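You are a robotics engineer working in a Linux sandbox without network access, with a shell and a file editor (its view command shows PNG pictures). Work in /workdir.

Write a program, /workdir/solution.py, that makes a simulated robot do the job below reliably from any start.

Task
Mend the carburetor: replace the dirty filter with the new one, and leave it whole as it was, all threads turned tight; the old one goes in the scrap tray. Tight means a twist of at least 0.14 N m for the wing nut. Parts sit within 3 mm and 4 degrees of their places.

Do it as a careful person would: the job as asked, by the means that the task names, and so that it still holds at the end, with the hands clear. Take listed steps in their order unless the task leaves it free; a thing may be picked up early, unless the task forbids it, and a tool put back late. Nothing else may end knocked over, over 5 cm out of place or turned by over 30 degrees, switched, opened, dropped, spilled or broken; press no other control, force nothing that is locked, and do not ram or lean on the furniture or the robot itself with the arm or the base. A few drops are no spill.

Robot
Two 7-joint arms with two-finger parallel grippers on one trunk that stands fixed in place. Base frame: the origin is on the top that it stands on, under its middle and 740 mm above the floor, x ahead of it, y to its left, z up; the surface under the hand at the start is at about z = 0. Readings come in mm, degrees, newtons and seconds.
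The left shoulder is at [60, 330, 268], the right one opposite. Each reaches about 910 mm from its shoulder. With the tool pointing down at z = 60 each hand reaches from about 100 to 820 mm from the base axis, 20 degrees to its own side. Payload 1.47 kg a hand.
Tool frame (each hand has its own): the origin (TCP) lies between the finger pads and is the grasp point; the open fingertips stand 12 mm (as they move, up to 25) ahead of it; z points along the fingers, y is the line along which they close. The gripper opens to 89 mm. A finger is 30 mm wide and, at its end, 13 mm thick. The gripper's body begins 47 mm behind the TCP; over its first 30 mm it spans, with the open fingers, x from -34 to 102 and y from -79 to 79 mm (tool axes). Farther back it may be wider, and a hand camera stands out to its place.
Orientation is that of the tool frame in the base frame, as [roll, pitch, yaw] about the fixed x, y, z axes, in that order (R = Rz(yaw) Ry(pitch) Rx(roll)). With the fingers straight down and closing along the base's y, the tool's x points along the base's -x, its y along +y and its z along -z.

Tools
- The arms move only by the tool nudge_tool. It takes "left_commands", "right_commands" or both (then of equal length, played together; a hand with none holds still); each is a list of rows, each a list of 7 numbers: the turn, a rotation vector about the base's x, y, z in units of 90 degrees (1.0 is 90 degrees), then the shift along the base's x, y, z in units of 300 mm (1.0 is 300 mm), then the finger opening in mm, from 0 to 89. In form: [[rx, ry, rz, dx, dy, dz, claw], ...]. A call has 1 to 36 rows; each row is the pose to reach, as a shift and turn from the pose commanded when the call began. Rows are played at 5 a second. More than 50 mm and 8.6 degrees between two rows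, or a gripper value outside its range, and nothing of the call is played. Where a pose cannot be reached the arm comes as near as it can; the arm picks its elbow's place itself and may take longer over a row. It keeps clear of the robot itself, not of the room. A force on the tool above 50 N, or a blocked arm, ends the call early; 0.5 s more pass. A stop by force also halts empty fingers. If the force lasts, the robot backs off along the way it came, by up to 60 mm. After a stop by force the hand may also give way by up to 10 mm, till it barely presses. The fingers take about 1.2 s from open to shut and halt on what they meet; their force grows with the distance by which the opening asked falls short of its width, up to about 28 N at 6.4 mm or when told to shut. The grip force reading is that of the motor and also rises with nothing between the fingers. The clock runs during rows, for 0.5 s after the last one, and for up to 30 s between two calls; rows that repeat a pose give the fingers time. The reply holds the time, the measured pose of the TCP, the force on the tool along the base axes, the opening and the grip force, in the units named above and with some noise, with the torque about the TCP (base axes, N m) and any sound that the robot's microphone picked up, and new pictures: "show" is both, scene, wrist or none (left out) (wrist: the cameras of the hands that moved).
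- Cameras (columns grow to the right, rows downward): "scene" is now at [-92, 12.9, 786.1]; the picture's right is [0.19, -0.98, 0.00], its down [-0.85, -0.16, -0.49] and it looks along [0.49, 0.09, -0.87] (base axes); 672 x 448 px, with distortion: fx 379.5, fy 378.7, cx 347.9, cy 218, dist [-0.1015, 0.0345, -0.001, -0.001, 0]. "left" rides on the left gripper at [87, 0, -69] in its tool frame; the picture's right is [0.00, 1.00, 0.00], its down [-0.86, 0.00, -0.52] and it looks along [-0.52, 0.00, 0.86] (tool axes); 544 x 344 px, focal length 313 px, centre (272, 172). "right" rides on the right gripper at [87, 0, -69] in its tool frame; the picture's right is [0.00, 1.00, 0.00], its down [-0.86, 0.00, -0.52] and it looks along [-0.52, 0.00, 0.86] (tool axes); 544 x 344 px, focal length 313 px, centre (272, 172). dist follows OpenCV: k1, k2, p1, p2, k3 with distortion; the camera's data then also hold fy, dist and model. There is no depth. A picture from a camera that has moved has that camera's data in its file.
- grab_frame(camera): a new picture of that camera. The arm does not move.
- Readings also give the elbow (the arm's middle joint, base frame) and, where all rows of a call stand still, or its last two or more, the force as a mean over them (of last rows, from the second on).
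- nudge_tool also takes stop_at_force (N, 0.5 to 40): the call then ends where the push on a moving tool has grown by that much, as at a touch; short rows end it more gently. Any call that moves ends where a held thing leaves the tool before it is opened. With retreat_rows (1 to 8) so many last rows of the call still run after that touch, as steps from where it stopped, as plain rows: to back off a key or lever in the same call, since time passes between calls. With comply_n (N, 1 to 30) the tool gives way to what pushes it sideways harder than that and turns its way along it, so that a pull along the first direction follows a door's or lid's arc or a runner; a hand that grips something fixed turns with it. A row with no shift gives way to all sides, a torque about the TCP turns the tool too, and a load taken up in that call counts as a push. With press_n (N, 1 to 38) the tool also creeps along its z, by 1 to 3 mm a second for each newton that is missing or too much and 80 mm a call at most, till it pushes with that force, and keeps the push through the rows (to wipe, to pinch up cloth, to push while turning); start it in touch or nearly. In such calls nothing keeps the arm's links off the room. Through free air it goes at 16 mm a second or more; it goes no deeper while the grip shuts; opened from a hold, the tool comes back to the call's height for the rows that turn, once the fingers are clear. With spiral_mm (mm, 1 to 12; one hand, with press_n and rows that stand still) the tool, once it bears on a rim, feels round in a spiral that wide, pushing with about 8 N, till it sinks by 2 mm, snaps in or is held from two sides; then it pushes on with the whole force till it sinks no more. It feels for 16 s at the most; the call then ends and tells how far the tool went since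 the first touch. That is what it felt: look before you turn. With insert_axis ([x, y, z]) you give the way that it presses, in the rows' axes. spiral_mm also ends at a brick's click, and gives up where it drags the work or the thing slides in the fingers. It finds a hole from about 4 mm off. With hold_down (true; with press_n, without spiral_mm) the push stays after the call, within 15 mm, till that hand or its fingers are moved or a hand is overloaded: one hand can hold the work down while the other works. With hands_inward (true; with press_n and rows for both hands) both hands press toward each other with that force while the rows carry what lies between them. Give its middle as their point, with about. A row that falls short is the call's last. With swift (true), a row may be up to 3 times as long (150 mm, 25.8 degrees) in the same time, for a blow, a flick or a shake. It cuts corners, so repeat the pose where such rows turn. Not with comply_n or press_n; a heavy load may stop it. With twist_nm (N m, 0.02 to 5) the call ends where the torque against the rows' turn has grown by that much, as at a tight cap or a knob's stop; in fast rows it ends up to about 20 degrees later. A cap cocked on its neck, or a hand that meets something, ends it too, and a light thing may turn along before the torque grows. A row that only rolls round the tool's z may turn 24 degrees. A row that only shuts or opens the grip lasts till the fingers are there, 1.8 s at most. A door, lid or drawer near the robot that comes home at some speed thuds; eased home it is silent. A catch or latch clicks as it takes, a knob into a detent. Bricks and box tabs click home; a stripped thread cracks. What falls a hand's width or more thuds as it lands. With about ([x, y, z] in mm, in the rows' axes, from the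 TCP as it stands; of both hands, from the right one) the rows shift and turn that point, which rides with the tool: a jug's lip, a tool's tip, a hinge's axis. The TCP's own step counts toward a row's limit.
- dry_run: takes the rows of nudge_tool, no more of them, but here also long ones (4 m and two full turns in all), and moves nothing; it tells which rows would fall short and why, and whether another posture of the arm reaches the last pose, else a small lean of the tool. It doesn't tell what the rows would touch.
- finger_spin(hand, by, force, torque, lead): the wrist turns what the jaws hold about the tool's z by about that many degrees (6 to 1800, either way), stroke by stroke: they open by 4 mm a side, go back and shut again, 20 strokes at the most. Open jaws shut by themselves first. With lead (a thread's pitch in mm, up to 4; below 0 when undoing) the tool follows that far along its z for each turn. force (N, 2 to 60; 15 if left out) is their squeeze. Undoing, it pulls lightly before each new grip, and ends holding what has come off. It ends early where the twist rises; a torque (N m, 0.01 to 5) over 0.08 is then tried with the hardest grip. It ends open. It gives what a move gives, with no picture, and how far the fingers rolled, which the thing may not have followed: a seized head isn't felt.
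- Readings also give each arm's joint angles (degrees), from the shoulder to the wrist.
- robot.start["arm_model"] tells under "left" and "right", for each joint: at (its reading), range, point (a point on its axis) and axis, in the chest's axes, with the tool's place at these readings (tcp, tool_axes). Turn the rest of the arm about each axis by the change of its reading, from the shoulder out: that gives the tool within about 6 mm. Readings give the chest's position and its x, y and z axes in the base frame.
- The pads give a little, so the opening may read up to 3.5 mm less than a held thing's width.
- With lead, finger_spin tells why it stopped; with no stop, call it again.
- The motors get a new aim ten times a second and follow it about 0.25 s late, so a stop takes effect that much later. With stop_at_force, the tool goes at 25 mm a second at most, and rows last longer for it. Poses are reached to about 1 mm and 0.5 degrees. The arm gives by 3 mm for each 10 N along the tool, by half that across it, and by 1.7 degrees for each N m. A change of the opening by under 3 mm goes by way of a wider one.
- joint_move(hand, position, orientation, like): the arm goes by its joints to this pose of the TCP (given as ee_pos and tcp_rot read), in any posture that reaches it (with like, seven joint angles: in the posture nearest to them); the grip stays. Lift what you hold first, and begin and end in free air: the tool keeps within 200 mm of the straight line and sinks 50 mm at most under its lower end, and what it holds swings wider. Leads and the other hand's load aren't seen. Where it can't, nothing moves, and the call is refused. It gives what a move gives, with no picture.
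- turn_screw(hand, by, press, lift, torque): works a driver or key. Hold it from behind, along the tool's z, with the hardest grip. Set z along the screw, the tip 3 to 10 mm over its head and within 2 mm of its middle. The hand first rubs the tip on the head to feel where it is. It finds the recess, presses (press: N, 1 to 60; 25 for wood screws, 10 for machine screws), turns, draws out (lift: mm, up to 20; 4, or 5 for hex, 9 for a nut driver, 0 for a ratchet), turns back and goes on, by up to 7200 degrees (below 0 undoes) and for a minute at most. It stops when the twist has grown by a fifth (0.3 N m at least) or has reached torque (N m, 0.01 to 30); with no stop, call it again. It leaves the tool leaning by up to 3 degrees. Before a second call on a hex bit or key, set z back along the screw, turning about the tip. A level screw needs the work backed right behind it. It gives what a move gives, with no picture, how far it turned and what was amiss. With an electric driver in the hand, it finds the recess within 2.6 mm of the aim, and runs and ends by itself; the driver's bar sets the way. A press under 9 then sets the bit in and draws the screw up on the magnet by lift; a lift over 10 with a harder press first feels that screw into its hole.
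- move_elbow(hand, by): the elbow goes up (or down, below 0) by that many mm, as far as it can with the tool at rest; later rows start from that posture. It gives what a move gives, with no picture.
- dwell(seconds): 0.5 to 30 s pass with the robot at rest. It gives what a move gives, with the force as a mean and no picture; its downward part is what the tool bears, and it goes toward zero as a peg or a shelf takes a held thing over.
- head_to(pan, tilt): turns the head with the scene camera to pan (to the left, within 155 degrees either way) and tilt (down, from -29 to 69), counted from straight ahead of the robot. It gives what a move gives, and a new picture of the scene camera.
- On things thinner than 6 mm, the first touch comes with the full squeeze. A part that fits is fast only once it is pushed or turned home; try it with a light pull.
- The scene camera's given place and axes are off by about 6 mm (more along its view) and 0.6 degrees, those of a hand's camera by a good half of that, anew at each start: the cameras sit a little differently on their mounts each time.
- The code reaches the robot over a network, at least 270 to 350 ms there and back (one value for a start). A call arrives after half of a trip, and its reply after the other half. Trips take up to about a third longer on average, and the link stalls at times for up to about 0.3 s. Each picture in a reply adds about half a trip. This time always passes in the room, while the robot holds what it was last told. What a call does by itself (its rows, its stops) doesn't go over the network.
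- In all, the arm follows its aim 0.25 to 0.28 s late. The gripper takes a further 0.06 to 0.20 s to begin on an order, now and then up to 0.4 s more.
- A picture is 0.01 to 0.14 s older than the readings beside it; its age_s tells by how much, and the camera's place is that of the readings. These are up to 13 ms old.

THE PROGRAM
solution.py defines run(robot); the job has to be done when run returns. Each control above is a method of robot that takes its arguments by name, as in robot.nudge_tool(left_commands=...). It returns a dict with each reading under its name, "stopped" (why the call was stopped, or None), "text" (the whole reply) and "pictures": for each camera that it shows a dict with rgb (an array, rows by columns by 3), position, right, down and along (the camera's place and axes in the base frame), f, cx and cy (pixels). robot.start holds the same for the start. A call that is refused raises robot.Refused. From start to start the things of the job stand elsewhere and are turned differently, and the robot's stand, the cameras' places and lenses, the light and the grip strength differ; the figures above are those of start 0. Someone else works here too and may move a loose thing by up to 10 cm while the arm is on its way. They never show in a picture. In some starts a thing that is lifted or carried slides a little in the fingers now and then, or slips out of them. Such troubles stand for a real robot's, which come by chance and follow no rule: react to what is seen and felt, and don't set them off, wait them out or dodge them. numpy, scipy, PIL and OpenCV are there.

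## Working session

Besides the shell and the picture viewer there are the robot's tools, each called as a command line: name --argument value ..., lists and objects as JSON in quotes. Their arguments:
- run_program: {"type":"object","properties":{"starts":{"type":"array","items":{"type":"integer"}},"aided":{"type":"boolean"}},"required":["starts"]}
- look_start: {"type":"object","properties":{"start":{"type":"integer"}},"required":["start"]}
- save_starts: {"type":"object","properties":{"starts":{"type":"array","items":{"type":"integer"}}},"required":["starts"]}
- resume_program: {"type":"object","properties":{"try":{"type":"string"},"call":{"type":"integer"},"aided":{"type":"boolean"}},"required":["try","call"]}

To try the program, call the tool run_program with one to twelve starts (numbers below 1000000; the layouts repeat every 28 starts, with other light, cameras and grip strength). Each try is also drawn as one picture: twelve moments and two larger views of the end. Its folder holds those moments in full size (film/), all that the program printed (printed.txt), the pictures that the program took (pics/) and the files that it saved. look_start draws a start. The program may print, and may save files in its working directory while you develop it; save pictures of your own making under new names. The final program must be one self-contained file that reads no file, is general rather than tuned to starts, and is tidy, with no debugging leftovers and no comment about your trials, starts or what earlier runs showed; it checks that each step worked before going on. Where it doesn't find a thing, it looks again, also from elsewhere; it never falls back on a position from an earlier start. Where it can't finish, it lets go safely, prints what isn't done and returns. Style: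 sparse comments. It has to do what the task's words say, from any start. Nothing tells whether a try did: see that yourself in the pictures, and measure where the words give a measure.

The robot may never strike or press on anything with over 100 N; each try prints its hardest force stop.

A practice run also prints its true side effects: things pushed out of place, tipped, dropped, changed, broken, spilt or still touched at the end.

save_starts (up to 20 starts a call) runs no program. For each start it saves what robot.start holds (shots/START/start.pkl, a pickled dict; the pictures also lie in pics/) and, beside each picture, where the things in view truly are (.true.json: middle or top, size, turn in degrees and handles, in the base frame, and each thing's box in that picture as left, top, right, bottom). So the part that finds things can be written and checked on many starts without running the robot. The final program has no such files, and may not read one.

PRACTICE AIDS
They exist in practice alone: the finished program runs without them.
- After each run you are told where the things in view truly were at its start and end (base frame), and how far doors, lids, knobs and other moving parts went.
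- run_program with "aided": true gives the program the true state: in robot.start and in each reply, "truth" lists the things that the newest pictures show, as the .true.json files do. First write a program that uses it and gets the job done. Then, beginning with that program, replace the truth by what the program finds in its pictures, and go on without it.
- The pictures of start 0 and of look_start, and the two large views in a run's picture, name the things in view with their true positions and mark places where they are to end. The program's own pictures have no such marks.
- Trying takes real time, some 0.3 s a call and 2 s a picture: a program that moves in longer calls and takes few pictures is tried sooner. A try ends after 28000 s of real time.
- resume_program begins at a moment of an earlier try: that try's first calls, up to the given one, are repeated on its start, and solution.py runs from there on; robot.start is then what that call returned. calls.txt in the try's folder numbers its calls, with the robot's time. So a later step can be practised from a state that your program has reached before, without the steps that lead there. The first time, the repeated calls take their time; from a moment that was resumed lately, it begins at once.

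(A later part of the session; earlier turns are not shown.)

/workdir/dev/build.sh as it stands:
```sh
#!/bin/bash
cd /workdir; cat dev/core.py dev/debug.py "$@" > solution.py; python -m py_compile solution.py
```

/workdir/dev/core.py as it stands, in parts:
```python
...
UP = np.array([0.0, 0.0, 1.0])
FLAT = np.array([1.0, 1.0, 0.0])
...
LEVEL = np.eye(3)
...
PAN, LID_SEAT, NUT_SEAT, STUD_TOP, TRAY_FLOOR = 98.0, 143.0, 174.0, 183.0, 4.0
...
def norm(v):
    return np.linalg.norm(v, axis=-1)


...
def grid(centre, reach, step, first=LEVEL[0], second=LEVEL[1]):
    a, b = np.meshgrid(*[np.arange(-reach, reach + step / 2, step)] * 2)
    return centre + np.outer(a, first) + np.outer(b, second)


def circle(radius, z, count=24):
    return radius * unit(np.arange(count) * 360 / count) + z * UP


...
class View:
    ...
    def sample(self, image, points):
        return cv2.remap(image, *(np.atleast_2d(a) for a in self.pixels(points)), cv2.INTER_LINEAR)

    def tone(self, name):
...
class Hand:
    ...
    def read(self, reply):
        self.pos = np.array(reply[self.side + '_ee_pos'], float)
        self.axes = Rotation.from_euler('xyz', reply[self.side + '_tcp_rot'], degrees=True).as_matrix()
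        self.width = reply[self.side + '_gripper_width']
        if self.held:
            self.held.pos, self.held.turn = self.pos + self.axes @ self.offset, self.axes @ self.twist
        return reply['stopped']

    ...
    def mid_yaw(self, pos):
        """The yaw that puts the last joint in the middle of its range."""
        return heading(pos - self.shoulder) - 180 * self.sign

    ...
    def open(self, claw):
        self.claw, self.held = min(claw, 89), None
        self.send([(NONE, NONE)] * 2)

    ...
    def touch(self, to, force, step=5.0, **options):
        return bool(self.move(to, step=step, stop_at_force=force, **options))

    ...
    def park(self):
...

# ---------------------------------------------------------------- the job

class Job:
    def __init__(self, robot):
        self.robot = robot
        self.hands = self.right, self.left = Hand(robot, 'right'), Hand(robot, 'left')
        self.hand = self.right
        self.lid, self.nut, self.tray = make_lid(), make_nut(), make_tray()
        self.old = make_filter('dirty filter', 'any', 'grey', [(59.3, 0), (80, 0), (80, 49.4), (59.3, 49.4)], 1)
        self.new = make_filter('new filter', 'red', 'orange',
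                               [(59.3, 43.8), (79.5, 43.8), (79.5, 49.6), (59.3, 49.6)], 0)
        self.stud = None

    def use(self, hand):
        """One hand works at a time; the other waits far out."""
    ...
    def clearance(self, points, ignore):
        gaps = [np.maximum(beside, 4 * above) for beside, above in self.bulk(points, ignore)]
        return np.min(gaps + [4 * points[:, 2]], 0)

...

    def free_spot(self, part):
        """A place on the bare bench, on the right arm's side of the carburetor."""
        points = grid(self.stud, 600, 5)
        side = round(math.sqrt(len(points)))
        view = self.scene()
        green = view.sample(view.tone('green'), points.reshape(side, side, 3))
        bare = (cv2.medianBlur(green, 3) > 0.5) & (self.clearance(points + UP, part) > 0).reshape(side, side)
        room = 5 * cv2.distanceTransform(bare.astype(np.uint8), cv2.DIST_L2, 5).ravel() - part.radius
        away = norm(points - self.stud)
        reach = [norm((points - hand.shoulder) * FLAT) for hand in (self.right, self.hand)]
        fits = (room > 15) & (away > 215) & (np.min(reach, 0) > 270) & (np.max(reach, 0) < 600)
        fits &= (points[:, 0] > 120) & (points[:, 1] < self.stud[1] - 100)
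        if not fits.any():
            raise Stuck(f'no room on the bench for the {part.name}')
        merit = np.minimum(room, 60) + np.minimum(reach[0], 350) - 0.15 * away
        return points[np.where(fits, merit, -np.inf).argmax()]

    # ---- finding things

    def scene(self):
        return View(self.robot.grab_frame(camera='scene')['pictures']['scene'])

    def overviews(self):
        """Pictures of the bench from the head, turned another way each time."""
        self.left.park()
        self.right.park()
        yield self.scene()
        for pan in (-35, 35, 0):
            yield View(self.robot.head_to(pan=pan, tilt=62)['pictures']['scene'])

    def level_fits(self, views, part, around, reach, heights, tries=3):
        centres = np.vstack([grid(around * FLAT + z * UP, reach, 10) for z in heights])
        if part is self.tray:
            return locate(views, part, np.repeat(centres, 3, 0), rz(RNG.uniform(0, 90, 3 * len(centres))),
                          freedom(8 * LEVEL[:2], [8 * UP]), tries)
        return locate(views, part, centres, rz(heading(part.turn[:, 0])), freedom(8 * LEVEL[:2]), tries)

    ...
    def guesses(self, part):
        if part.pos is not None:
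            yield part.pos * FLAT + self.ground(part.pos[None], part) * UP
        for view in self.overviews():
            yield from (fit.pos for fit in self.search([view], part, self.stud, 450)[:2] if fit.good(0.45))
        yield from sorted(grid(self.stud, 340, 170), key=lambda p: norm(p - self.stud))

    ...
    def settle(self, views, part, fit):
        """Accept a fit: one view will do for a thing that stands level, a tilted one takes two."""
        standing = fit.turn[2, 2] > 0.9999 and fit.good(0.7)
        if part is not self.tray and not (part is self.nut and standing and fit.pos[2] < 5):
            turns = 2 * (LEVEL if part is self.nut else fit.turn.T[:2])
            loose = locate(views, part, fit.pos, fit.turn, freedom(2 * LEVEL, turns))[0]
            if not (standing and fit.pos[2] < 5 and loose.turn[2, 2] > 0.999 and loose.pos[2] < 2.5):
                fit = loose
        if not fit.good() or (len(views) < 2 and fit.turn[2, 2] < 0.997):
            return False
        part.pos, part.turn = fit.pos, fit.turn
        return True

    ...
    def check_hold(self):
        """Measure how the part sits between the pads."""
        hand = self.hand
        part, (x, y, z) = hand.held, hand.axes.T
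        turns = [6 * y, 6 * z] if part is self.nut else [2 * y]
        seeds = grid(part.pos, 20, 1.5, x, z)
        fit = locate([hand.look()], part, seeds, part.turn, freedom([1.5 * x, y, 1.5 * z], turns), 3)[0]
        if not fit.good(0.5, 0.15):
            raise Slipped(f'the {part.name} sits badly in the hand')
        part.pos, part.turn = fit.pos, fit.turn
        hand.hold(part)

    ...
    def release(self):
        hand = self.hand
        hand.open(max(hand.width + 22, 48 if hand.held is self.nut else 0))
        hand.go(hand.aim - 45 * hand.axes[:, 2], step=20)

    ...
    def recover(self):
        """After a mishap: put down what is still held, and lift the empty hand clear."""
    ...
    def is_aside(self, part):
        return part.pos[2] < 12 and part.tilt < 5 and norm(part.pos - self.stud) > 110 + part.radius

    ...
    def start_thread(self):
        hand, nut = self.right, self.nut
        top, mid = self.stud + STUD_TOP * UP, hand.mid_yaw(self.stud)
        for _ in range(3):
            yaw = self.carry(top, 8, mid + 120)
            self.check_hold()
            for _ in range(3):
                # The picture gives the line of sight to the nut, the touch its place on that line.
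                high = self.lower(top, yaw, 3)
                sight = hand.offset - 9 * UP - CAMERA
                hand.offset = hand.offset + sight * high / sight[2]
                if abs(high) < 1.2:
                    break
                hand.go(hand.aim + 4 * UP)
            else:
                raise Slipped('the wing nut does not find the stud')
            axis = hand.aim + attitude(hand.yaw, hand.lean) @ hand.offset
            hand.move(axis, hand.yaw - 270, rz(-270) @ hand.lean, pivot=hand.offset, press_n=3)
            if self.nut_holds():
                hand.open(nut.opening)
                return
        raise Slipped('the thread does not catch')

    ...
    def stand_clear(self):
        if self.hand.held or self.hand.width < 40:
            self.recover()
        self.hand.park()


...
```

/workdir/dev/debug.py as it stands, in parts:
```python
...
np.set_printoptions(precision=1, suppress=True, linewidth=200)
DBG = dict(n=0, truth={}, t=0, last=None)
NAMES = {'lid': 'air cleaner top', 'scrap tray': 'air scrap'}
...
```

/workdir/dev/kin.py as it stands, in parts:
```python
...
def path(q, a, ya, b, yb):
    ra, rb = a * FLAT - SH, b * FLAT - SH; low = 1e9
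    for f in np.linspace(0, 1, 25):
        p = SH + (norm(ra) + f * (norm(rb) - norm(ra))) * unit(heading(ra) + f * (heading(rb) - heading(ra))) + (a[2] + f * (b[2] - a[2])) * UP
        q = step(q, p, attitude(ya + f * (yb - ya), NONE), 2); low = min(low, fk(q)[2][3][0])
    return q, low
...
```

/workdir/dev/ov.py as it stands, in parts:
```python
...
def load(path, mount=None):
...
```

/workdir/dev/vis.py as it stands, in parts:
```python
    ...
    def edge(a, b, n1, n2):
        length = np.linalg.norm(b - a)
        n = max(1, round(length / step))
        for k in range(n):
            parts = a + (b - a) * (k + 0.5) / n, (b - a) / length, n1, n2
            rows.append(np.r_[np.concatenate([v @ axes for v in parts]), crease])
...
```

View /workdir/dev/v.png

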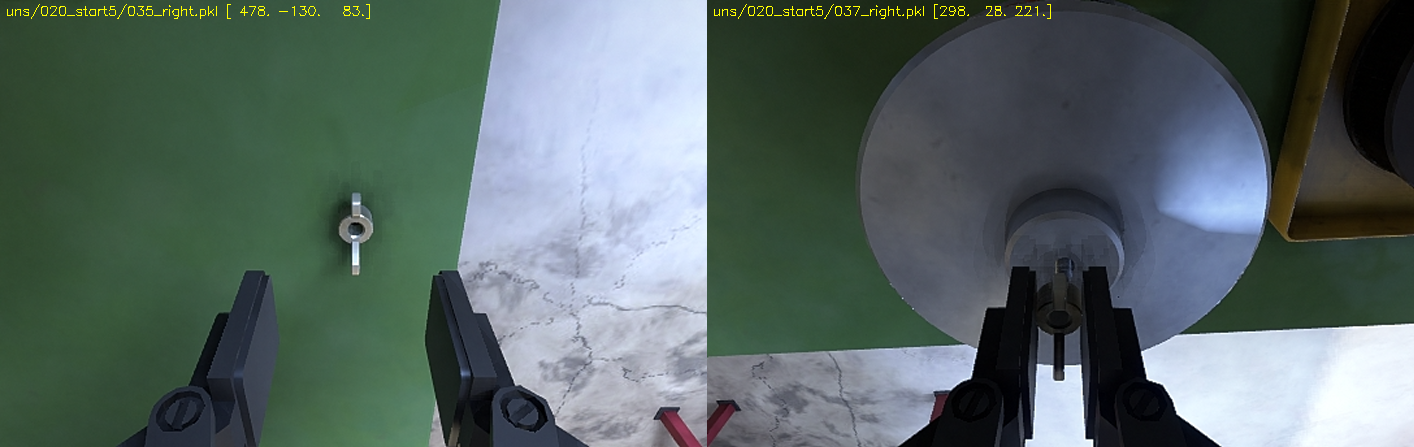

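```bash
cd /workdir; cp dev/core.py dev/core_v2.py; python - <<'EOF'
import re
s = open('dev/core.py').read()
a = s.index("    def free_spot(self, part):"); b = s.index("    def overviews(self):")
s = s[:a] + '''    def free_spot(self, part):
        """A place on the bare bench, on the right arm's side of the carburetor. The lid has the first choice."""
        def inside(mask):
            return PLAN_STEP * cv2.distanceTransform(mask.reshape(PLAN.shape[:2]).astype(np.uint8), cv2.DIST_L2, 5)

        covered = 1 - self.bare(self.scene()).astype(np.float32)
        bench = cv2.fillConvexPoly(np.zeros_like(self.bench), cv2.convexHull(cv2.findNonZero(self.bench)), 1)
        free = bench * (self.clearance(PLAN.reshape(-1, 3) + UP, part) > 0).reshape(bench.shape)
        away = norm(PLAN - self.stud)
        reach = [norm((PLAN - hand.shoulder) * FLAT) for hand in (self.right, self.hand)]
        amiss = np.max([195 - away, 260 - np.min(reach, 0), np.max(reach, 0) - 600,
                        120 - PLAN[..., 0], PLAN[..., 1] - self.stud[1] + 90, 0 * away], 0)
        liked = np.minimum(reach[0], 350) - 0.15 * abs(away - 230) + 0.5 * np.minimum(inside(bench), 140) - 20 * amiss
        for thing in [self.lid] * (part is self.nut and not self.is_aside(self.lid)) + [part]:
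            room = inside(free) - thing.radius
            unseen = cv2.blur(covered, (round(2 * thing.radius / PLAN_STEP),) * 2)
            merit = liked + np.minimum(room, 60) + 20 * np.minimum(room - 12, 0) - 300 * unseen
            spot = PLAN.reshape(-1, 3)[merit.argmax()]
            free = free * (norm(PLAN - spot) > thing.radius)
        return spot

    # ---- finding things

    def scene(self):
        return View(self.robot.grab_frame(camera='scene')['pictures']['scene'])

    def bare(self, view):
        """Where on the plan the bench's top shows."""
        green = cv2.medianBlur(view.sample(view.tone('green'), PLAN), 3) > 0.5
        _, patches = cv2.connectedComponents(green.astype(np.uint8))
        self.bench |= green & (patches == np.bincount(patches[green], minlength=1).argmax())
        return green

''' + s[b:]
s = s.replace('''def circle(radius, z, count=24):''', '''def circle(radius, z, count=24):''')
s = s.replace('''# ---------------------------------------------------------------- the job
''', '''# ---------------------------------------------------------------- the job

PLAN_STEP = 5
PLAN = grid(300 * LEVEL[0], 150 * PLAN_STEP, PLAN_STEP).reshape(301, 301, 3)

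''')
s = s.replace('''        self.stud = None

    def use''', '''        self.stud, self.bench = None, np.zeros(PLAN.shape[:2], np.uint8)

    def use''')
s = s.replace('''        for view in self.overviews():
            fit = self.level_fits([view], self.lid,''', '''        for view in self.overviews():
            self.bare(view)
            fit = self.level_fits([view], self.lid,''')
s = s.replace("fit.turn[2, 2] < 0.997)", "fit.turn[2, 2] < 0.9994)")
s = s.replace("top, mid = self.stud + STUD_TOP * UP, hand.mid_yaw(self.stud)", "top, mid = self.stud + (STUD_TOP - 0.5) * UP, hand.mid_yaw(self.stud)")
s = s.replace("if abs(high) < 1.2:", "if abs(high) < 2:")
s = s.replace('''        if self.hand.held or self.hand.width < 40:
            self.recover()
        self.hand.park()
''', '''        hand = self.hand
        if hand.held or hand.width < 40:
            try:
                self.recover()
            except Stuck:
                hand.touch(hand.aim * FLAT, 4)
                self.release()
        hand.park()
''')
open('dev/core.py', 'w').write(s)

d = open('dev/debug.py').read()
d = d.replace("DBG = dict(", '''_LOG = open('log.txt', 'w'); _print = print
def print(*a):
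    _print(*a, file=_LOG, flush=True)
    if str(a[0]).startswith(('Trying', 'Stopped', 'The hands')): _print(*a)
DBG = dict(''')
open('dev/debug.py', 'w').write(d)
EOF
cat > dev/t11.py <<'EOF'
import sys, json, pickle; sys.path.insert(0, '/workdir/dev')
from ov import *
class R:
    def __init__(s, st): s.start = st
    def grab_frame(s, camera): return s.start
imgs = []
for n in range(28):
    st = pickle.load(open(f'/workdir/shots/{n}/start.pkl', 'rb'))
    import glob
    tr = json.load(open(glob.glob(f'/workdir/shots/{n}/pics/*scene.true.json')[0]))
    tr = {t['name']: t for t in (tr if isinstance(tr, list) else tr['things'])}
    if 'new filter' not in tr or 'air cleaner top' not in tr: print(n, 'hidden', list(tr)); continue
    j = Job(R(st))
    j.stud = np.array(tr['air cleaner top']['centre'], float) * FLAT
    j.lid.pos = j.stud + LID_SEAT * UP; j.old.pos = j.stud + PAN * UP
    j.new.pos = np.array(tr['new filter']['centre'], float) * FLAT; j.tray.pos = j.stud + [-20, 280, 0]
    j.nut.pos = j.free_spot(j.nut); j.lid.pos = j.free_spot(j.lid)
    sh = j.right.shoulder * FLAT
    print(n, j.stud[1], 'new', j.new.pos[:2], 'nut', j.nut.pos[:2], 'lid', j.lid.pos[:2], f'gaps nut-new {norm(j.nut.pos - j.new.pos) - 99:.0f} nut-lid {norm(j.nut.pos - j.lid.pos) - 105:.0f} lid-new {norm(j.lid.pos - j.new.pos) - 166:.0f} reach {norm(j.nut.pos - sh):.0f} {norm(j.lid.pos - sh):.0f} away {norm(j.nut.pos - j.stud):.0f} {norm(j.lid.pos - j.stud):.0f}')
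EOF
python dev/t11.py
```

```text
0 80.0 new [353. -87.] nut [125. -10.] lid [ 390. -300.] gaps nut-new 142 nut-lid 288 lid-new 50 reach 327 331 away 197 391
1 30.0 new [ 249. -228.] nut [ 395. -165.] lid [ 395. -430.] gaps nut-new 60 nut-lid 160 lid-new 83 reach 373 350 away 217 470
2 130.0 new [ 201. -141.] nut [130.  20.] lid [390. -65.] gaps nut-new 77 nut-lid 169 lid-new 38 reach 357 423 away 202 215
3 30.0 new [ 292. -227.] nut [ 415. -130.] lid [ 395. -425.] gaps nut-new 58 nut-lid 191 lid-new 57 reach 407 348 away 197 465
4 30.0 new [ 285. -148.] nut [ 440. -150.] lid [ 400. -340.] gaps nut-new 56 nut-lid 89 lid-new 58 reach 420 340 away 228 383
5 30.0 new [ 282. -168.] nut [ 435. -135.] lid [ 410. -355.] gaps nut-new 58 nut-lid 116 lid-new 61 reach 423 351 away 213 400
6 130.0 new [ 216. -120.] nut [130.  20.] lid [405. -60.] gaps nut-new 65 nut-lid 181 lid-new 32 reach 357 438 away 202 217
7 130.0 new [ 208. -161.] nut [130.  20.] lid [405. -75.] gaps nut-new 98 nut-lid 186 lid-new 49 reach 357 429 away 202 230
8 80.0 new [ 302. -143.] nut [440. -65.] lid [ 390. -345.] gaps nut-new 60 nut-lid 179 lid-new 54 reach 463 330 away 202 434
9 130.0 new [ 180. -174.] nut [130.  20.] lid [390. -85.] gaps nut-new 101 nut-lid 175 lid-new 62 reach 357 411 away 202 233
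10 30.0 new [ 351. -178.] nut [ 360. -190.] lid [ 375. -435.] gaps nut-new -84 nut-lid 140 lid-new 92 reach 331 332 away 228 471
11 80.0 new [ 307. -162.] nut [435. -65.] lid [ 390. -365.] gaps nut-new 62 nut-lid 198 lid-new 53 reach 459 332 away 198 454
12 30.0 new [ 323. -172.] nut [455. -90.] lid [ 390. -430.] gaps nut-new 56 nut-lid 241 lid-new 101 reach 462 345 away 196 469
13 30.0 new [ 329. -165.] nut [ 410. -290.] lid [ 390. -440.] gaps nut-new 50 nut-lid 46 lid-new 116 reach 352 348 away 338 479
14 30.0 new [ 238. -242.] nut [ 395. -180.] lid [ 395. -430.] gaps nut-new 70 nut-lid 145 lid-new 79 reach 367 350 away 230 470
15 30.0 new [ 309. -193.] nut [ 445. -110.] lid [ 390. -445.] gaps nut-new 60 nut-lid 234 lid-new 99 reach 443 349 away 202 483
16 30.0 new [ 368. -196.] nut [ 380. -195.] lid [ 390. -445.] gaps nut-new -87 nut-lid 145 lid-new 84 reach 347 349 away 239 483
17 30.0 new [ 354. -144.] nut [ 410. -280.] lid [ 395. -435.] gaps nut-new 48 nut-lid 51 lid-new 128 reach 354 351 away 329 475
18 80.0 new [ 325. -187.] nut [430. -70.] lid [ 400. -390.] gaps nut-new 58 nut-lid 216 lid-new 50 reach 452 345 away 198 481
19 30.0 new [ 334. -272.] nut [ 405. -135.] lid [ 415. -455.] gaps nut-new 55 nut-lid 215 lid-new 34 reach 396 376 away 196 498
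20 30.0 new [ 209. -193.] nut [ 410. -325.] lid [ 405. -160.] gaps nut-new 141 nut-lid 60 lid-new 33 reach 350 385 away 372 217
21 30.0 new [ 296. -294.] nut [ 400. -415.] lid [ 420. -140.] gaps nut-new 61 nut-lid 171 lid-new 32 reach 350 407 away 456 208
22 130.0 new [ 167. -151.] nut [130.  20.] lid [380. -85.] gaps nut-new 76 nut-lid 166 lid-new 57 reach 357 403 away 202 229
23 30.0 new [ 326. -239.] nut [ 430. -120.] lid [ 405. -440.] gaps nut-new 59 nut-lid 216 lid-new 50 reach 425 362 away 198 482
24 30.0 new [ 310. -204.] nut [ 440. -115.] lid [ 385. -430.] gaps nut-new 59 nut-lid 215 lid-new 72 reach 437 340 away 202 468
25 30.0 new [ 370. -288.] nut [ 405. -440.] lid [ 430. -120.] gaps nut-new 57 nut-lid 216 lid-new 12 reach 362 425 away 482 198
26 30.0 new [ 133. -163.] nut [ 410. -350.] lid [ 385. -185.] gaps nut-new 235 nut-lid 62 lid-new 87 reach 351 356 away 396 231
27 80.0 new [ 392. -186.] nut [455. -40.] lid [ 405. -395.] gaps nut-new 60 nut-lid 254 lid-new 43 reach 490 351 away 196 486
```

```bash
cd /workdir; python - <<'EOF'
s = open('dev/core.py').read()
s = s.replace('''        free = bench * (self.clearance(PLAN.reshape(-1, 3) + UP, part) > 0).reshape(bench.shape)
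''', '''        free = bench * (self.clearance(PLAN.reshape(-1, 3) + UP, part) > 0).reshape(bench.shape)
        for ring in (self.old, self.new):
            if ring is not part and ring.pos is not None:
                free = free * (norm((PLAN - ring.pos) * FLAT) > ring.radius)
''')
s = s.replace("120 - PLAN[..., 0]", "200 - PLAN[..., 0]")
open('dev/core.py', 'w').write(s)
EOF
python dev/t11.py
```

```text
0 80.0 new [353. -87.] nut [470. -20.] lid [ 390. -300.] gaps nut-new 36 nut-lid 186 lid-new 50 reach 514 331 away 197 391
1 30.0 new [ 249. -228.] nut [ 395. -165.] lid [ 395. -430.] gaps nut-new 60 nut-lid 160 lid-new 83 reach 373 350 away 217 470
2 130.0 new [ 201. -141.] nut [ 395. -230.] lid [390. -65.] gaps nut-new 114 nut-lid 60 lid-new 38 reach 350 423 away 372 215
3 30.0 new [ 292. -227.] nut [ 415. -130.] lid [ 395. -425.] gaps nut-new 58 nut-lid 191 lid-new 57 reach 407 348 away 197 465
4 30.0 new [ 285. -148.] nut [ 440. -150.] lid [ 400. -340.] gaps nut-new 56 nut-lid 89 lid-new 58 reach 420 340 away 228 383
5 30.0 new [ 282. -168.] nut [ 435. -135.] lid [ 410. -355.] gaps nut-new 58 nut-lid 116 lid-new 61 reach 423 351 away 213 400
6 130.0 new [ 216. -120.] nut [ 395. -225.] lid [405. -60.] gaps nut-new 109 nut-lid 60 lid-new 32 reach 351 438 away 367 217
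7 130.0 new [ 208. -161.] nut [ 400. -240.] lid [405. -75.] gaps nut-new 109 nut-lid 60 lid-new 49 reach 352 429 away 383 230
8 80.0 new [ 302. -143.] nut [440. -65.] lid [ 390. -345.] gaps nut-new 60 nut-lid 179 lid-new 54 reach 463 330 away 202 434
9 130.0 new [ 180. -174.] nut [ 400. -250.] lid [390. -85.] gaps nut-new 134 nut-lid 60 lid-new 62 reach 349 411 away 393 233
10 30.0 new [ 351. -178.] nut [ 410. -300.] lid [ 385. -445.] gaps nut-new 37 nut-lid 42 lid-new 103 reach 351 345 away 348 483
11 80.0 new [ 307. -162.] nut [435. -65.] lid [ 390. -365.] gaps nut-new 62 nut-lid 198 lid-new 53 reach 459 332 away 198 454
12 30.0 new [ 323. -172.] nut [455. -90.] lid [ 390. -430.] gaps nut-new 56 nut-lid 241 lid-new 101 reach 462 345 away 196 469
13 30.0 new [ 329. -165.] nut [ 410. -290.] lid [ 390. -440.] gaps nut-new 50 nut-lid 46 lid-new 116 reach 352 348 away 338 479
14 30.0 new [ 238. -242.] nut [ 395. -180.] lid [ 395. -430.] gaps nut-new 70 nut-lid 145 lid-new 79 reach 367 350 away 230 470
15 30.0 new [ 309. -193.] nut [ 445. -110.] lid [ 390. -445.] gaps nut-new 60 nut-lid 234 lid-new 99 reach 443 349 away 202 483
16 30.0 new [ 368. -196.] nut [460. -90.] lid [ 390. -445.] gaps nut-new 41 nut-lid 257 lid-new 84 reach 466 349 away 200 483
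17 30.0 new [ 354. -144.] nut [ 410. -280.] lid [ 395. -435.] gaps nut-new 48 nut-lid 51 lid-new 128 reach 354 351 away 329 475
18 80.0 new [ 325. -187.] nut [430. -70.] lid [ 400. -390.] gaps nut-new 58 nut-lid 216 lid-new 50 reach 452 345 away 198 481
19 30.0 new [ 334. -272.] nut [ 405. -135.] lid [ 415. -455.] gaps nut-new 55 nut-lid 215 lid-new 34 reach 396 376 away 196 498
20 30.0 new [ 209. -193.] nut [ 410. -325.] lid [ 405. -160.] gaps nut-new 141 nut-lid 60 lid-new 33 reach 350 385 away 372 217
21 30.0 new [ 296. -294.] nut [ 400. -415.] lid [ 420. -140.] gaps nut-new 61 nut-lid 171 lid-new 32 reach 350 407 away 456 208
22 130.0 new [ 167. -151.] nut [ 400. -250.] lid [380. -85.] gaps nut-new 154 nut-lid 61 lid-new 57 reach 349 403 away 393 229
23 30.0 new [ 326. -239.] nut [ 430. -120.] lid [ 405. -440.] gaps nut-new 59 nut-lid 216 lid-new 50 reach 425 362 away 198 482
24 30.0 new [ 310. -204.] nut [ 440. -115.] lid [ 385. -430.] gaps nut-new 59 nut-lid 215 lid-new 72 reach 437 340 away 202 468
25 30.0 new [ 370. -288.] nut [ 405. -440.] lid [ 430. -120.] gaps nut-new 57 nut-lid 216 lid-new 12 reach 362 425 away 482 198
26 30.0 new [ 133. -163.] nut [ 410. -350.] lid [ 385. -185.] gaps nut-new 235 nut-lid 62 lid-new 87 reach 351 356 away 396 231
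27 80.0 new [ 392. -186.] nut [455. -40.] lid [ 405. -395.] gaps nut-new 60 nut-lid 254 lid-new 43 reach 490 351 away 196 486
```

```bash
cd /workdir; python - <<'EOF'
s = open('dev/core.py').read()
s = s.replace('''        bench = cv2.fillConvexPoly(np.zeros_like(self.bench), cv2.convexHull(cv2.findNonZero(self.bench)), 1)
        free = bench * (self.clearance(PLAN.reshape(-1, 3) + UP, part) > 0).reshape(bench.shape)
''', '''        edge = inside(cv2.fillConvexPoly(np.zeros_like(self.bench), cv2.convexHull(cv2.findNonZero(self.bench)), 1))
        free = (self.clearance(PLAN.reshape(-1, 3) + UP, part) > 0).reshape(edge.shape)
''')
s = s.replace("free = free * (norm((PLAN - ring.pos) * FLAT) > ring.radius)", "free &= norm((PLAN - ring.pos) * FLAT) > ring.radius")
s = s.replace("free = free * (norm(PLAN - spot) > thing.radius)", "free &= norm(PLAN - spot) > thing.radius")
s = s.replace("0.5 * np.minimum(inside(bench), 140)", "0.5 * np.minimum(edge, 140)")
s = s.replace("room = inside(free) - thing.radius", "room = np.minimum(inside(free), edge + 20) - thing.radius")
s = s.replace("np.minimum(room - 12, 0)", "np.minimum(room - 22, 0)")
s = s.replace("mask.reshape(PLAN.shape[:2]).astype(np.uint8)", "mask.astype(np.uint8)")
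open('dev/core.py', 'w').write(s)
EOF
python dev/t11.py | awk '$1==0||$1==10||$1==19||$1==21||$1==25||$1==6'; dev/build.sh
```

```text
0 80.0 new [353. -87.] nut [480. -10.] lid [ 405. -305.] gaps nut-new 50 nut-lid 199 lid-new 58 reach 528 346 away 201 399
6 130.0 new [ 216. -120.] nut [ 390. -220.] lid [415. -60.] gaps nut-new 102 nut-lid 57 lid-new 42 reach 348 446 away 361 222
10 30.0 new [ 351. -178.] nut [ 410. -305.] lid [ 390. -455.] gaps nut-new 41 nut-lid 46 lid-new 114 reach 351 353 away 353 493
19 30.0 new [ 334. -272.] nut [ 405. -135.] lid [ 435. -460.] gaps nut-new 55 nut-lid 221 lid-new 47 reach 396 397 away 196 508
21 30.0 new [ 296. -294.] nut [ 400. -415.] lid [ 430. -140.] gaps nut-new 61 nut-lid 172 lid-new 38 reach 350 416 away 456 214
25 30.0 new [ 370. -288.] nut [ 405. -135.] lid [ 435. -470.] gaps nut-new 58 nut-lid 231 lid-new 27 reach 396 400 away 196 518
```

run_program --starts '[49,53,47,51,38,44,41,45,48,50,55,40]' --aided true

```text
start 49: the program ran to its end; ended at 571 s after 258 calls; force stops 0; side effects: none; picture: runs/021_start49/film.png
truly, at the start (base frame, mm): new filter middle [296.0, -294.0, 25.0], turned -161.0 degrees; air cleaner top middle [300.0, 30.0, 159.0], turned 90.0 degrees; wing nut middle [300.0, 30.0, 184.0], turned 90.0 degrees; dirty filter middle [300.0, 30.0, 123.0], turned 90.0 degrees; air scrap top [280.0, 310.0, 4.0], turned 90.0 degrees
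truly, at the end (base frame, mm): new filter middle [300.0, 31.0, 123.0], turned -160.0 degrees; air cleaner top middle [300.0, 31.0, 158.0], turned 90.0 degrees; wing nut middle [300.0, 30.0, 183.0], turned -124.0 degrees; dirty filter middle [278.0, 309.0, 29.0], turned 75.0 degrees; air scrap top [280.0, 310.0, 4.0], turned 90.0 degrees

start 53: the program ran to its end; ended at 236 s after 116 calls; force stops 0; side effects: none; picture: runs/021_start53/film.png
truly, at the start (base frame, mm): new filter middle [370.0, -288.0, 25.0], turned -95.0 degrees; air cleaner top middle [300.0, 30.0, 159.0], turned 90.0 degrees; wing nut middle [300.0, 30.0, 184.0], turned 90.0 degrees; dirty filter middle [300.0, 30.0, 123.0], turned 90.0 degrees; air scrap top [280.0, 310.0, 4.0], turned 90.0 degrees; scrap tray middle [280.0, 310.0, 18.0], turned 90.0 degrees
truly, at the end (base frame, mm): new filter middle [370.0, -288.0, 25.0], turned -95.0 degrees; air cleaner top middle [399.0, -444.0, 41.0], turned 88.0 degrees; wing nut middle [425.0, -124.0, 10.0], turned -105.0 degrees; dirty filter middle [300.0, 30.0, 123.0], turned 90.0 degrees; air scrap top [280.0, 310.0, 4.0], turned 90.0 degrees
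Trying again: the spot is taken.
Stopped: the hand cannot get clear. Not done: take the lid off, scrap the dirty filter, fit the new filter, put the lid on, tighten the wing nut.

start 47: the program ran to its end; ended at 597 s after 267 calls; force stops 0; side effects: none; picture: runs/021_start47/film.png
truly, at the start (base frame, mm): new filter middle [334.0, -272.0, 25.0], turned -30.0 degrees; air cleaner top middle [300.0, 30.0, 159.0], turned 90.0 degrees; wing nut middle [300.0, 30.0, 184.0], turned 90.0 degrees; dirty filter middle [300.0, 30.0, 123.0], turned 90.0 degrees; air scrap top [280.0, 310.0, 4.0], turned 90.0 degrees; scrap tray middle [280.0, 310.0, 18.0], turned 90.0 degrees
truly, at the end (base frame, mm): new filter middle [300.0, 30.0, 123.0], turned -30.0 degrees; air cleaner top middle [301.0, 30.0, 158.0], turned 90.0 degrees; wing nut middle [300.0, 30.0, 183.0], turned 61.0 degrees; dirty filter middle [278.0, 308.0, 29.0], turned -17.0 degrees; air scrap top [280.0, 310.0, 4.0], turned 90.0 degrees

start 51: the program ran to its end; ended at 580 s after 268 calls; force stops 0; side effects: none; picture: runs/021_start51/film.png
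truly, at the start (base frame, mm): new filter middle [326.0, -239.0, 25.0], turned -39.0 degrees; air cleaner top middle [300.0, 30.0, 159.0], turned 90.0 degrees; wing nut middle [300.0, 30.0, 184.0], turned 90.0 degrees; dirty filter middle [300.0, 30.0, 123.0], turned 90.0 degrees; air scrap top [280.0, 310.0, 4.0], turned 90.0 degrees; scrap tray middle [280.0, 310.0, 18.0], turned 90.0 degrees
truly, at the end (base frame, mm): new filter middle [300.0, 31.0, 123.0], turned -39.0 degrees; air cleaner top middle [301.0, 30.0, 158.0], turned 88.0 degrees; wing nut middle [300.0, 30.0, 183.0], turned -123.0 degrees; dirty filter middle [280.0, 308.0, 29.0], turned -15.0 degrees; air scrap top [280.0, 310.0, 4.0], turned 90.0 degrees
Trying again: the lid is no longer there.

start 38: the program ran to its end; ended at 606 s after 272 calls; force stops 0; side effects: none; picture: runs/021_start38/film.png
truly, at the start (base frame, mm): new filter middle [351.0, -178.0, 25.0], turned 148.0 degrees; air cleaner top middle [300.0, 30.0, 159.0], turned 90.0 degrees; wing nut middle [300.0, 30.0, 184.0], turned 90.0 degrees; dirty filter middle [300.0, 30.0, 123.0], turned 90.0 degrees; air scrap top [280.0, 310.0, 4.0], turned 90.0 degrees; scrap tray middle [280.0, 310.0, 18.0], turned 90.0 degrees
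truly, at the end (base frame, mm): new filter middle [300.0, 30.0, 123.0], turned 149.0 degrees; air cleaner top middle [301.0, 31.0, 159.0], turned 90.0 degrees; wing nut middle [300.0, 30.0, 183.0], turned -118.0 degrees; dirty filter middle [280.0, 307.0, 29.0], turned -14.0 degrees; air scrap top [280.0, 310.0, 4.0], turned 90.0 degrees
Trying again: missed the wing nut.

start 44: the program ran to its end; ended at 194 s after 86 calls; force stops 0; side effects: none; picture: runs/021_start44/film.png
truly, at the start (base frame, mm): new filter middle [368.0, -196.0, 25.0], turned -109.0 degrees; air cleaner top middle [300.0, 30.0, 159.0], turned 90.0 degrees; wing nut middle [300.0, 30.0, 184.0], turned 90.0 degrees; dirty filter middle [300.0, 30.0, 123.0], turned 90.0 degrees; air scrap top [280.0, 310.0, 4.0], turned 90.0 degrees; scrap tray middle [280.0, 310.0, 18.0], turned 90.0 degrees
truly, at the end (base frame, mm): new filter middle [368.0, -196.0, 25.0], turned -109.0 degrees; air cleaner top middle [301.0, 30.0, 159.0], turned 90.0 degrees; wing nut middle [297.0, 43.0, 181.0], turned -143.0 degrees; dirty filter middle [300.0, 30.0, 123.0], turned 90.0 degrees; air scrap top [280.0, 310.0, 4.0], turned 90.0 degrees
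Trying again: missed the wing nut.
Stopped: the wing nut is out of reach. Not done: take the wing nut off, take the lid off, scrap the dirty filter, fit the new filter, put the lid on, tighten the wing nut.

start 41: the program ran to its end; ended at 396 s after 191 calls; force stops 0; side effects: none; picture: runs/021_start41/film.png
truly, at the start (base frame, mm): new filter middle [329.0, -165.0, 25.0], turned -77.0 degrees; air cleaner top middle [300.0, 30.0, 159.0], turned 90.0 degrees; wing nut middle [300.0, 30.0, 184.0], turned 90.0 degrees; dirty filter middle [300.0, 30.0, 123.0], turned 90.0 degrees; air scrap top [280.0, 310.0, 4.0], turned 90.0 degrees
truly, at the end (base frame, mm): new filter middle [299.0, 30.0, 123.0], turned -75.0 degrees; air cleaner top middle [299.0, 31.0, 159.0], turned 90.0 degrees; wing nut middle [420.0, -279.0, 10.0], turned -90.0 degrees; dirty filter middle [280.0, 312.0, 29.0], turned 165.0 degrees; air scrap top [280.0, 310.0, 4.0], turned 90.0 degrees
Trying again: the lid is no longer there.
Stopped: the wing nut is out of reach. Not done: tighten the wing nut.

start 45: the program ran to its end; ended at 414 s after 207 calls; force stops 0; side effects: none; picture: runs/021_start45/film.png
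truly, at the start (base frame, mm): new filter middle [354.0, -144.0, 25.0], turned 41.0 degrees; air cleaner top middle [300.0, 30.0, 159.0], turned 90.0 degrees; wing nut middle [300.0, 30.0, 184.0], turned 90.0 degrees; dirty filter middle [300.0, 30.0, 123.0], turned 90.0 degrees; air scrap top [280.0, 310.0, 4.0], turned 90.0 degrees; scrap tray middle [280.0, 310.0, 18.0], turned 90.0 degrees
truly, at the end (base frame, mm): new filter middle [301.0, 30.0, 123.0], turned 40.0 degrees; air cleaner top middle [301.0, 30.0, 159.0], turned 87.0 degrees; wing nut middle [361.0, -272.0, 7.0], turned -91.0 degrees; dirty filter middle [280.0, 310.0, 29.0], turned -106.0 degrees; air scrap top [280.0, 310.0, 4.0], turned 90.0 degrees
Trying again: the lid slipped out.
Trying again: the wing nut slipped out.
Stopped: the wing nut is out of reach. Not done: tighten the wing nut.

start 48: the program ran to its end; ended at 664 s after 297 calls; force stops 0; side effects: none; picture: runs/021_start48/film.png
truly, at the start (base frame, mm): new filter middle [209.0, -193.0, 25.0], turned -90.0 degrees; air cleaner top middle [300.0, 30.0, 159.0], turned 90.0 degrees; wing nut middle [300.0, 30.0, 184.0], turned 90.0 degrees; dirty filter middle [300.0, 30.0, 123.0], turned 90.0 degrees; air scrap top [280.0, 310.0, 4.0], turned 90.0 degrees; scrap tray middle [280.0, 310.0, 18.0], turned 90.0 degrees
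truly, at the end (base frame, mm): new filter middle [302.0, 30.0, 123.0], turned -90.0 degrees; air cleaner top middle [301.0, 31.0, 158.0], turned 85.0 degrees; wing nut middle [300.0, 30.0, 183.0], turned -138.0 degrees; dirty filter middle [279.0, 309.0, 29.0], turned -105.0 degrees; air scrap top [280.0, 310.0, 4.0], turned 90.0 degrees
Trying again: the wing nut slipped out.

start 50: the program ran to its end; ended at 387 s after 184 calls; force stops 0; side effects: none; picture: runs/021_start50/film.png
truly, at the start (base frame, mm): new filter middle [167.0, -151.0, 25.0], turned 141.0 degrees; air cleaner top middle [300.0, 130.0, 159.0], turned 90.0 degrees; wing nut middle [300.0, 130.0, 184.0], turned 90.0 degrees; dirty filter middle [300.0, 130.0, 123.0], turned 90.0 degrees; air scrap top [280.0, 410.0, 4.0], turned 90.0 degrees; scrap tray middle [280.0, 410.0, 18.0], turned 90.0 degrees
truly, at the end (base frame, mm): new filter middle [299.0, 131.0, 123.0], turned 142.0 degrees; air cleaner top middle [300.0, 130.0, 159.0], turned 90.0 degrees; wing nut middle [400.0, -245.0, 10.0], turned -91.0 degrees; dirty filter middle [278.0, 408.0, 29.0], turned -180.0 degrees; air scrap top [280.0, 410.0, 4.0], turned 90.0 degrees; scrap tray middle [280.0, 410.0, 18.0], turned 90.0 degrees
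Stopped: the wing nut is out of reach. Not done: tighten the wing nut.

start 55: the program ran to its end; ended at 593 s after 253 calls; force stops 0; side effects: none; picture: runs/021_start55/film.png
truly, at the start (base frame, mm): new filter middle [392.0, -186.0, 25.0], turned -178.0 degrees; air cleaner top middle [300.0, 80.0, 159.0], turned 90.0 degrees; wing nut middle [300.0, 80.0, 184.0], turned 90.0 degrees; dirty filter middle [300.0, 80.0, 123.0], turned 90.0 degrees; air scrap top [280.0, 360.0, 4.0], turned 90.0 degrees
truly, at the end (base frame, mm): new filter middle [300.0, 80.0, 123.0], turned -179.0 degrees; air cleaner top middle [301.0, 80.0, 158.0], turned 88.0 degrees; wing nut middle [300.0, 80.0, 183.0], turned 63.0 degrees; dirty filter middle [281.0, 359.0, 29.0], turned 76.0 degrees; air scrap top [280.0, 360.0, 4.0], turned 90.0 degrees; scrap tray middle [280.0, 360.0, 18.0], turned 90.0 degrees

start 40: the program ran to its end; ended at 581 s after 264 calls; force stops 0; side effects: none; picture: runs/021_start40/film.png
truly, at the start (base frame, mm): new filter middle [323.0, -172.0, 25.0], turned -104.0 degrees; air cleaner top middle [300.0, 30.0, 159.0], turned 90.0 degrees; wing nut middle [300.0, 30.0, 184.0], turned 90.0 degrees; dirty filter middle [300.0, 30.0, 123.0], turned 90.0 degrees; air scrap top [280.0, 310.0, 4.0], turned 90.0 degrees; scrap tray middle [280.0, 310.0, 18.0], turned 90.0 degrees
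truly, at the end (base frame, mm): new filter middle [300.0, 30.0, 123.0], turned -105.0 degrees; air cleaner top middle [300.0, 31.0, 158.0], turned 90.0 degrees; wing nut middle [300.0, 30.0, 183.0], turned -123.0 degrees; dirty filter middle [279.0, 310.0, 29.0], turned 75.0 degrees; air scrap top [280.0, 310.0, 4.0], turned 90.0 degrees
```

```bash
cd /workdir; t(){ echo "== $1"; tail -n $2 runs/021_start$1/log.txt | cut -c1-210; }; t 50 14; t 41 10; t 44 32
```

```text
== 50
settle True lid [300.  131.  142.8] yaw -0 tilt 0.3 e0.93 c1.00 s0.86 TRUE [300.0, 130.0, 159.0] yaw 90.0 tilt 0 err [-0.1  0.9 -0.7]
find  lid [300.  131.  142.8] yaw -0 tilt 0.3 e0.93 c1.00 s0.86 TRUE [300.0, 130.0, 159.0] yaw 90.0 tilt 0 err [-0.1  0.9 -0.7]
  . r nudge 11  [357.2, -198.6, 258.5] a-45 l0 w 80.1 F [ 0.4 -0.8  0.2] Mz 0.01 j3 -18 j7 -102 el -7 t 375.3
  pic 32 right
  search wing nut [ 399.4 -242.9    0. ] t0 e0.69 c0.94 s1.00 sc0.17 | [ 399.3 -242.9    0. ] t0 e0.70 c0.94 s1.00 sc0.17 | [ 527.  -295.     7.3] t90 e0.28 c1.00 s1.00 sc0.10 0.7s
settle False wing nut None yaw 90 tilt 0.0 e0.72 c0.95 s1.00 TRUE [400.0, -245.0, 10.0] yaw -91.0 tilt 0 err [-400.  245.  -10.]
  . r nudge 13  [444.0, -200.7, 260.2] a-135 l0 w 80.1 F [-0.5  1.   0. ] Mz 0.03 j3 -10 j7 -24 el 48 t 380.3
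  pic 33 right
  search wing nut [ 400.9 -243.3    0. ] t0 e0.69 c0.99 s1.00 sc0.17 | [ 401.  -243.4    0. ] t0 e0.69 c1.00 s1.00 sc0.17 | [ 535.9 -297.9    0. ] t0 e0.22 c1.00 s1.00 sc0.08 1.5s
settle True wing nut [ 401.  -244.9   -2.8] yaw 90 tilt 4.8 e0.73 c0.97 s1.00 TRUE [400.0, -245.0, 10.0] yaw -91.0 tilt 0 err [ 0.7  0.8 -3.3]
find  wing nut [ 401.  -244.9   -2.8] yaw 90 tilt 4.8 e0.73 c0.97 s1.00 TRUE [400.0, -245.0, 10.0] yaw -91.0 tilt 0 err [ 0.7  0.8 -3.3]
Stopped: the wing nut is out of reach. Not done: tighten the wing nut.
  . r nudge 3  [442.9, -200.5, 320.2] a-135 l0 w 80.1 F [0.2 0.3 0.1] Mz -0.02 j3 -10 j7 -24 el 42 t 384.1
  . r joint 0  [395.8, -565.9, 380.4] a-105 l0 w 80.1 F [-0.8 -0.5  0.8] Mz -0.01 j3 -48 j7 -97 el 13 t 386.8
== 41
  search wing nut [ 419.2 -278.7    0. ] t0 e0.68 c0.97 s1.00 sc0.16 | [ 419.2 -278.7    0. ] t0 e0.68 c0.97 s1.00 sc0.16 | [ 526.5 -257.9    7.3] t90 e0.20 c1.00 s1.00 sc0.09 0.9s
settle False wing nut None yaw 92 tilt 0.0 e0.72 c0.98 s1.00 TRUE [420.0, -279.0, 10.0] yaw -90.0 tilt 0 err [-420.  279.  -10.]
  . r nudge 13  [463.2, -235.5, 260.0] a-135 l0 w 80.1 F [-0.8 -0.2 -0.5] Mz 0.0 j3 -19 j7 -28 el 59 t 389.9
  pic 36 right
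  search wing nut [ 419.9 -278.7    0. ] t0 e0.66 c0.99 s1.00 sc0.16 | [ 419.9 -278.7   -0. ] t0 e0.66 c0.99 s1.00 sc0.16 | [ 555.4 -345.3    7.3] t90 e0.17 c1.00 s1.00 sc0.07 1.1s
settle True wing nut [ 420.6 -280.5   -2. ] yaw 90 tilt 7.1 e0.73 c0.99 s1.00 TRUE [420.0, -279.0, 10.0] yaw -90.0 tilt 0 err [ 0.1 -0.4 -2.6]
find  wing nut [ 420.6 -280.5   -2. ] yaw 90 tilt 7.1 e0.73 c0.99 s1.00 TRUE [420.0, -279.0, 10.0] yaw -90.0 tilt 0 err [ 0.1 -0.4 -2.6]
Stopped: the wing nut is out of reach. Not done: tighten the wing nut.
  . r nudge 3  [462.2, -233.5, 318.8] a-135 l0 w 80.1 F [-0.1 -0.2  0. ] Mz 0.03 j3 -18 j7 -28 el 54 t 393.2
  . r joint 0  [395.6, -565.2, 380.2] a-105 l0 w 80.1 F [ 0.5 -0.6 -0.6] Mz 0.0 j3 -47 j7 -97 el 13 t 395.7
== 44
  . r nudge 2  [299.5, 29.1, 207.1] a-270 l0 w 14.7 F [ 1.3 -0.1 -0.1] Mz 0.0 j3 35 j7 142 el 56 t 154.9
  . r nudge 10  [299.6, 30.8, 208.9] a-89 l0 w 14.7 F [ 3.4  2.5 -1. ] Mz 0.03 j3 24 j7 -37 el 61 t 157.7
  . r nudge 9 {'stop_at_force': 3.5} [298.6, 29.7, 209.1] a-89 l0 w 14.7 F [0.2 0.3 0.2] Mz 0.01 j3 24 j7 -37 el 58 t 159.2
     >> stopped in row 3 (right hand): the force on the tool changed by as much as was asked; the commanded pose now lies on the row's line, as far along as the tool got
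  . r nudge 2  [298.9, 29.5, 209.0] a-89 l0 w 14.7 F [ 0.4  0.1 -0.1] Mz -0.02 j3 24 j7 -37 el 58 t 160.4
nut_holds True wing nut [299.2  29.8 181. ] yaw -89 tilt 0.0 e0.70 c0.99 s1.00 TRUE [299.0, 33.0, 193.0] yaw -91.0 tilt 1 err [ 0.2 -3.2 -2.5]
  . r nudge 2  [299.0, 29.5, 209.0] a-89 l0 w 48.2 F [-0.1 -0.1  0. ] Mz -0.01 j3 24 j7 -37 el 58 t 162.3
  . r nudge 10  [298.3, 29.8, 209.0] a-269 l0 w 48.2 F [0.4 0.2 0.5] Mz -0.01 j3 35 j7 142 el 58 t 165.1
  . r nudge 2  [299.1, 30.9, 212.8] a-269 l0 w 0.4 F [-1.1 -0.2  4.4] Mz 0.01 j3 35 j7 142 el 53 t 167.6
Trying again: missed the wing nut.
  . r nudge 2  [299.2, 30.7, 213.2] a-269 l0 w 47.4 F [-0.1  0.   0.3] Mz -0.02 j3 35 j7 142 el 53 t 169.9
  . r nudge 3  [297.8, 29.9, 260.3] a-269 l0 w 47.4 F [ 0.1 -0.2  0. ] Mz -0.02 j3 34 j7 140 el 42 t 171.3
recover  
  . r nudge 2  [297.8, 30.0, 260.1] a-269 l0 w 69.7 F [ 0.  -0.1  0.1] Mz 0.03 j3 34 j7 141 el 42 t 173.0
  . r nudge 2  [299.1, 29.7, 230.4] a-269 l0 w 69.7 F [ 0.2  0.2 -0.1] Mz 0.03 j3 35 j7 141 el 48 t 174.2
  pic 5 right
nut_on_stud False wing nut [299.2  29.8 181. ] yaw -89 tilt 0.0 e0.39 c1.00 s1.00 TRUE [297.0, 43.0, 181.0] yaw -143.0 tilt 90 err [  2.2 -13.2   9.5]
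  . r nudge 3  [298.7, 50.8, 260.1] a-270 l0 w 79.7 F [-0.3  0.9 -0.1] Mz 0.0 j3 36 j7 144 el 58 t 176.4
  pic 6 right
  search wing nut [288.8 112.2   7.3] t90 e0.52 c0.98 s1.00 sc0.12 | [290.5 106.6   7.3] t90 e0.50 c1.00 s1.00 sc0.11 | [364.7 101.    0. ] t0 e0.59 c1.00 s1.00 sc0.11 0.5s
  . r nudge 20  [317.1, 162.6, 260.3] a-120 l0 w 79.7 F [0.7 0.3 0. ] Mz 0.03 j3 45 j7 13 el 169 t 182.4
  pic 7 right
  search wing nut [323.2  68.4   0. ] t0 e0.60 c1.00 s1.00 sc0.14 | [323.2  68.3   0. ] t0 e0.61 c1.00 s1.00 sc0.14 | [323.2  68.3   0. ] t0 e0.61 c1.00 s1.00 sc0.14 0.7s
settle False wing nut None yaw -89 tilt 0.0 e0.67 c1.00 s1.00 TRUE [297.0, 43.0, 181.0] yaw -143.0 tilt 90 err [-297.  -43. -181.]
  . r nudge 13  [376.0, 36.7, 260.9] a-210 l0 w 79.7 F [-0.8 -0.4  0.2] Mz 0.04 j3 32 j7 80 el 102 t 187.1
  pic 8 right
  search wing nut [302.5  35.1 181.3] t90 e0.48 c1.00 s1.00 sc0.12 | [302.   35.2 181.3] t90 e0.43 c1.00 s1.00 sc0.10 | [348.9  91.6   0. ] t0 e0.52 c1.00 s1.00 sc0.10 0.8s
settle True wing nut [301.8  34.9 180.3] yaw -142 tilt 90.2 e0.66 c1.00 s1.00 TRUE [297.0, 43.0, 181.0] yaw -143.0 tilt 90 err [-0.9 -0.6 -0.8]
find  wing nut [301.8  34.9 180.3] yaw -142 tilt 90.2 e0.66 c1.00 s1.00 TRUE [297.0, 43.0, 181.0] yaw -143.0 tilt 90 err [-0.9 -0.6 -0.8]
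Stopped: the wing nut is out of reach. Not done: take the wing nut off, take the lid off, scrap the dirty filter, fit the new filter, put the lid on, tighten the wing nut.
  . r nudge 3  [376.7, 36.5, 320.1] a-210 l0 w 79.7 F [0.2 0.8 0.5] Mz -0.01 j3 32 j7 79 el 99 t 189.9
  . r joint 0  [396.3, -565.3, 380.1] a-105 l0 w 79.7 F [-0.2 -1.  -0.4] Mz -0.04 j3 -46 j7 -97 el 13 t 194.3
```

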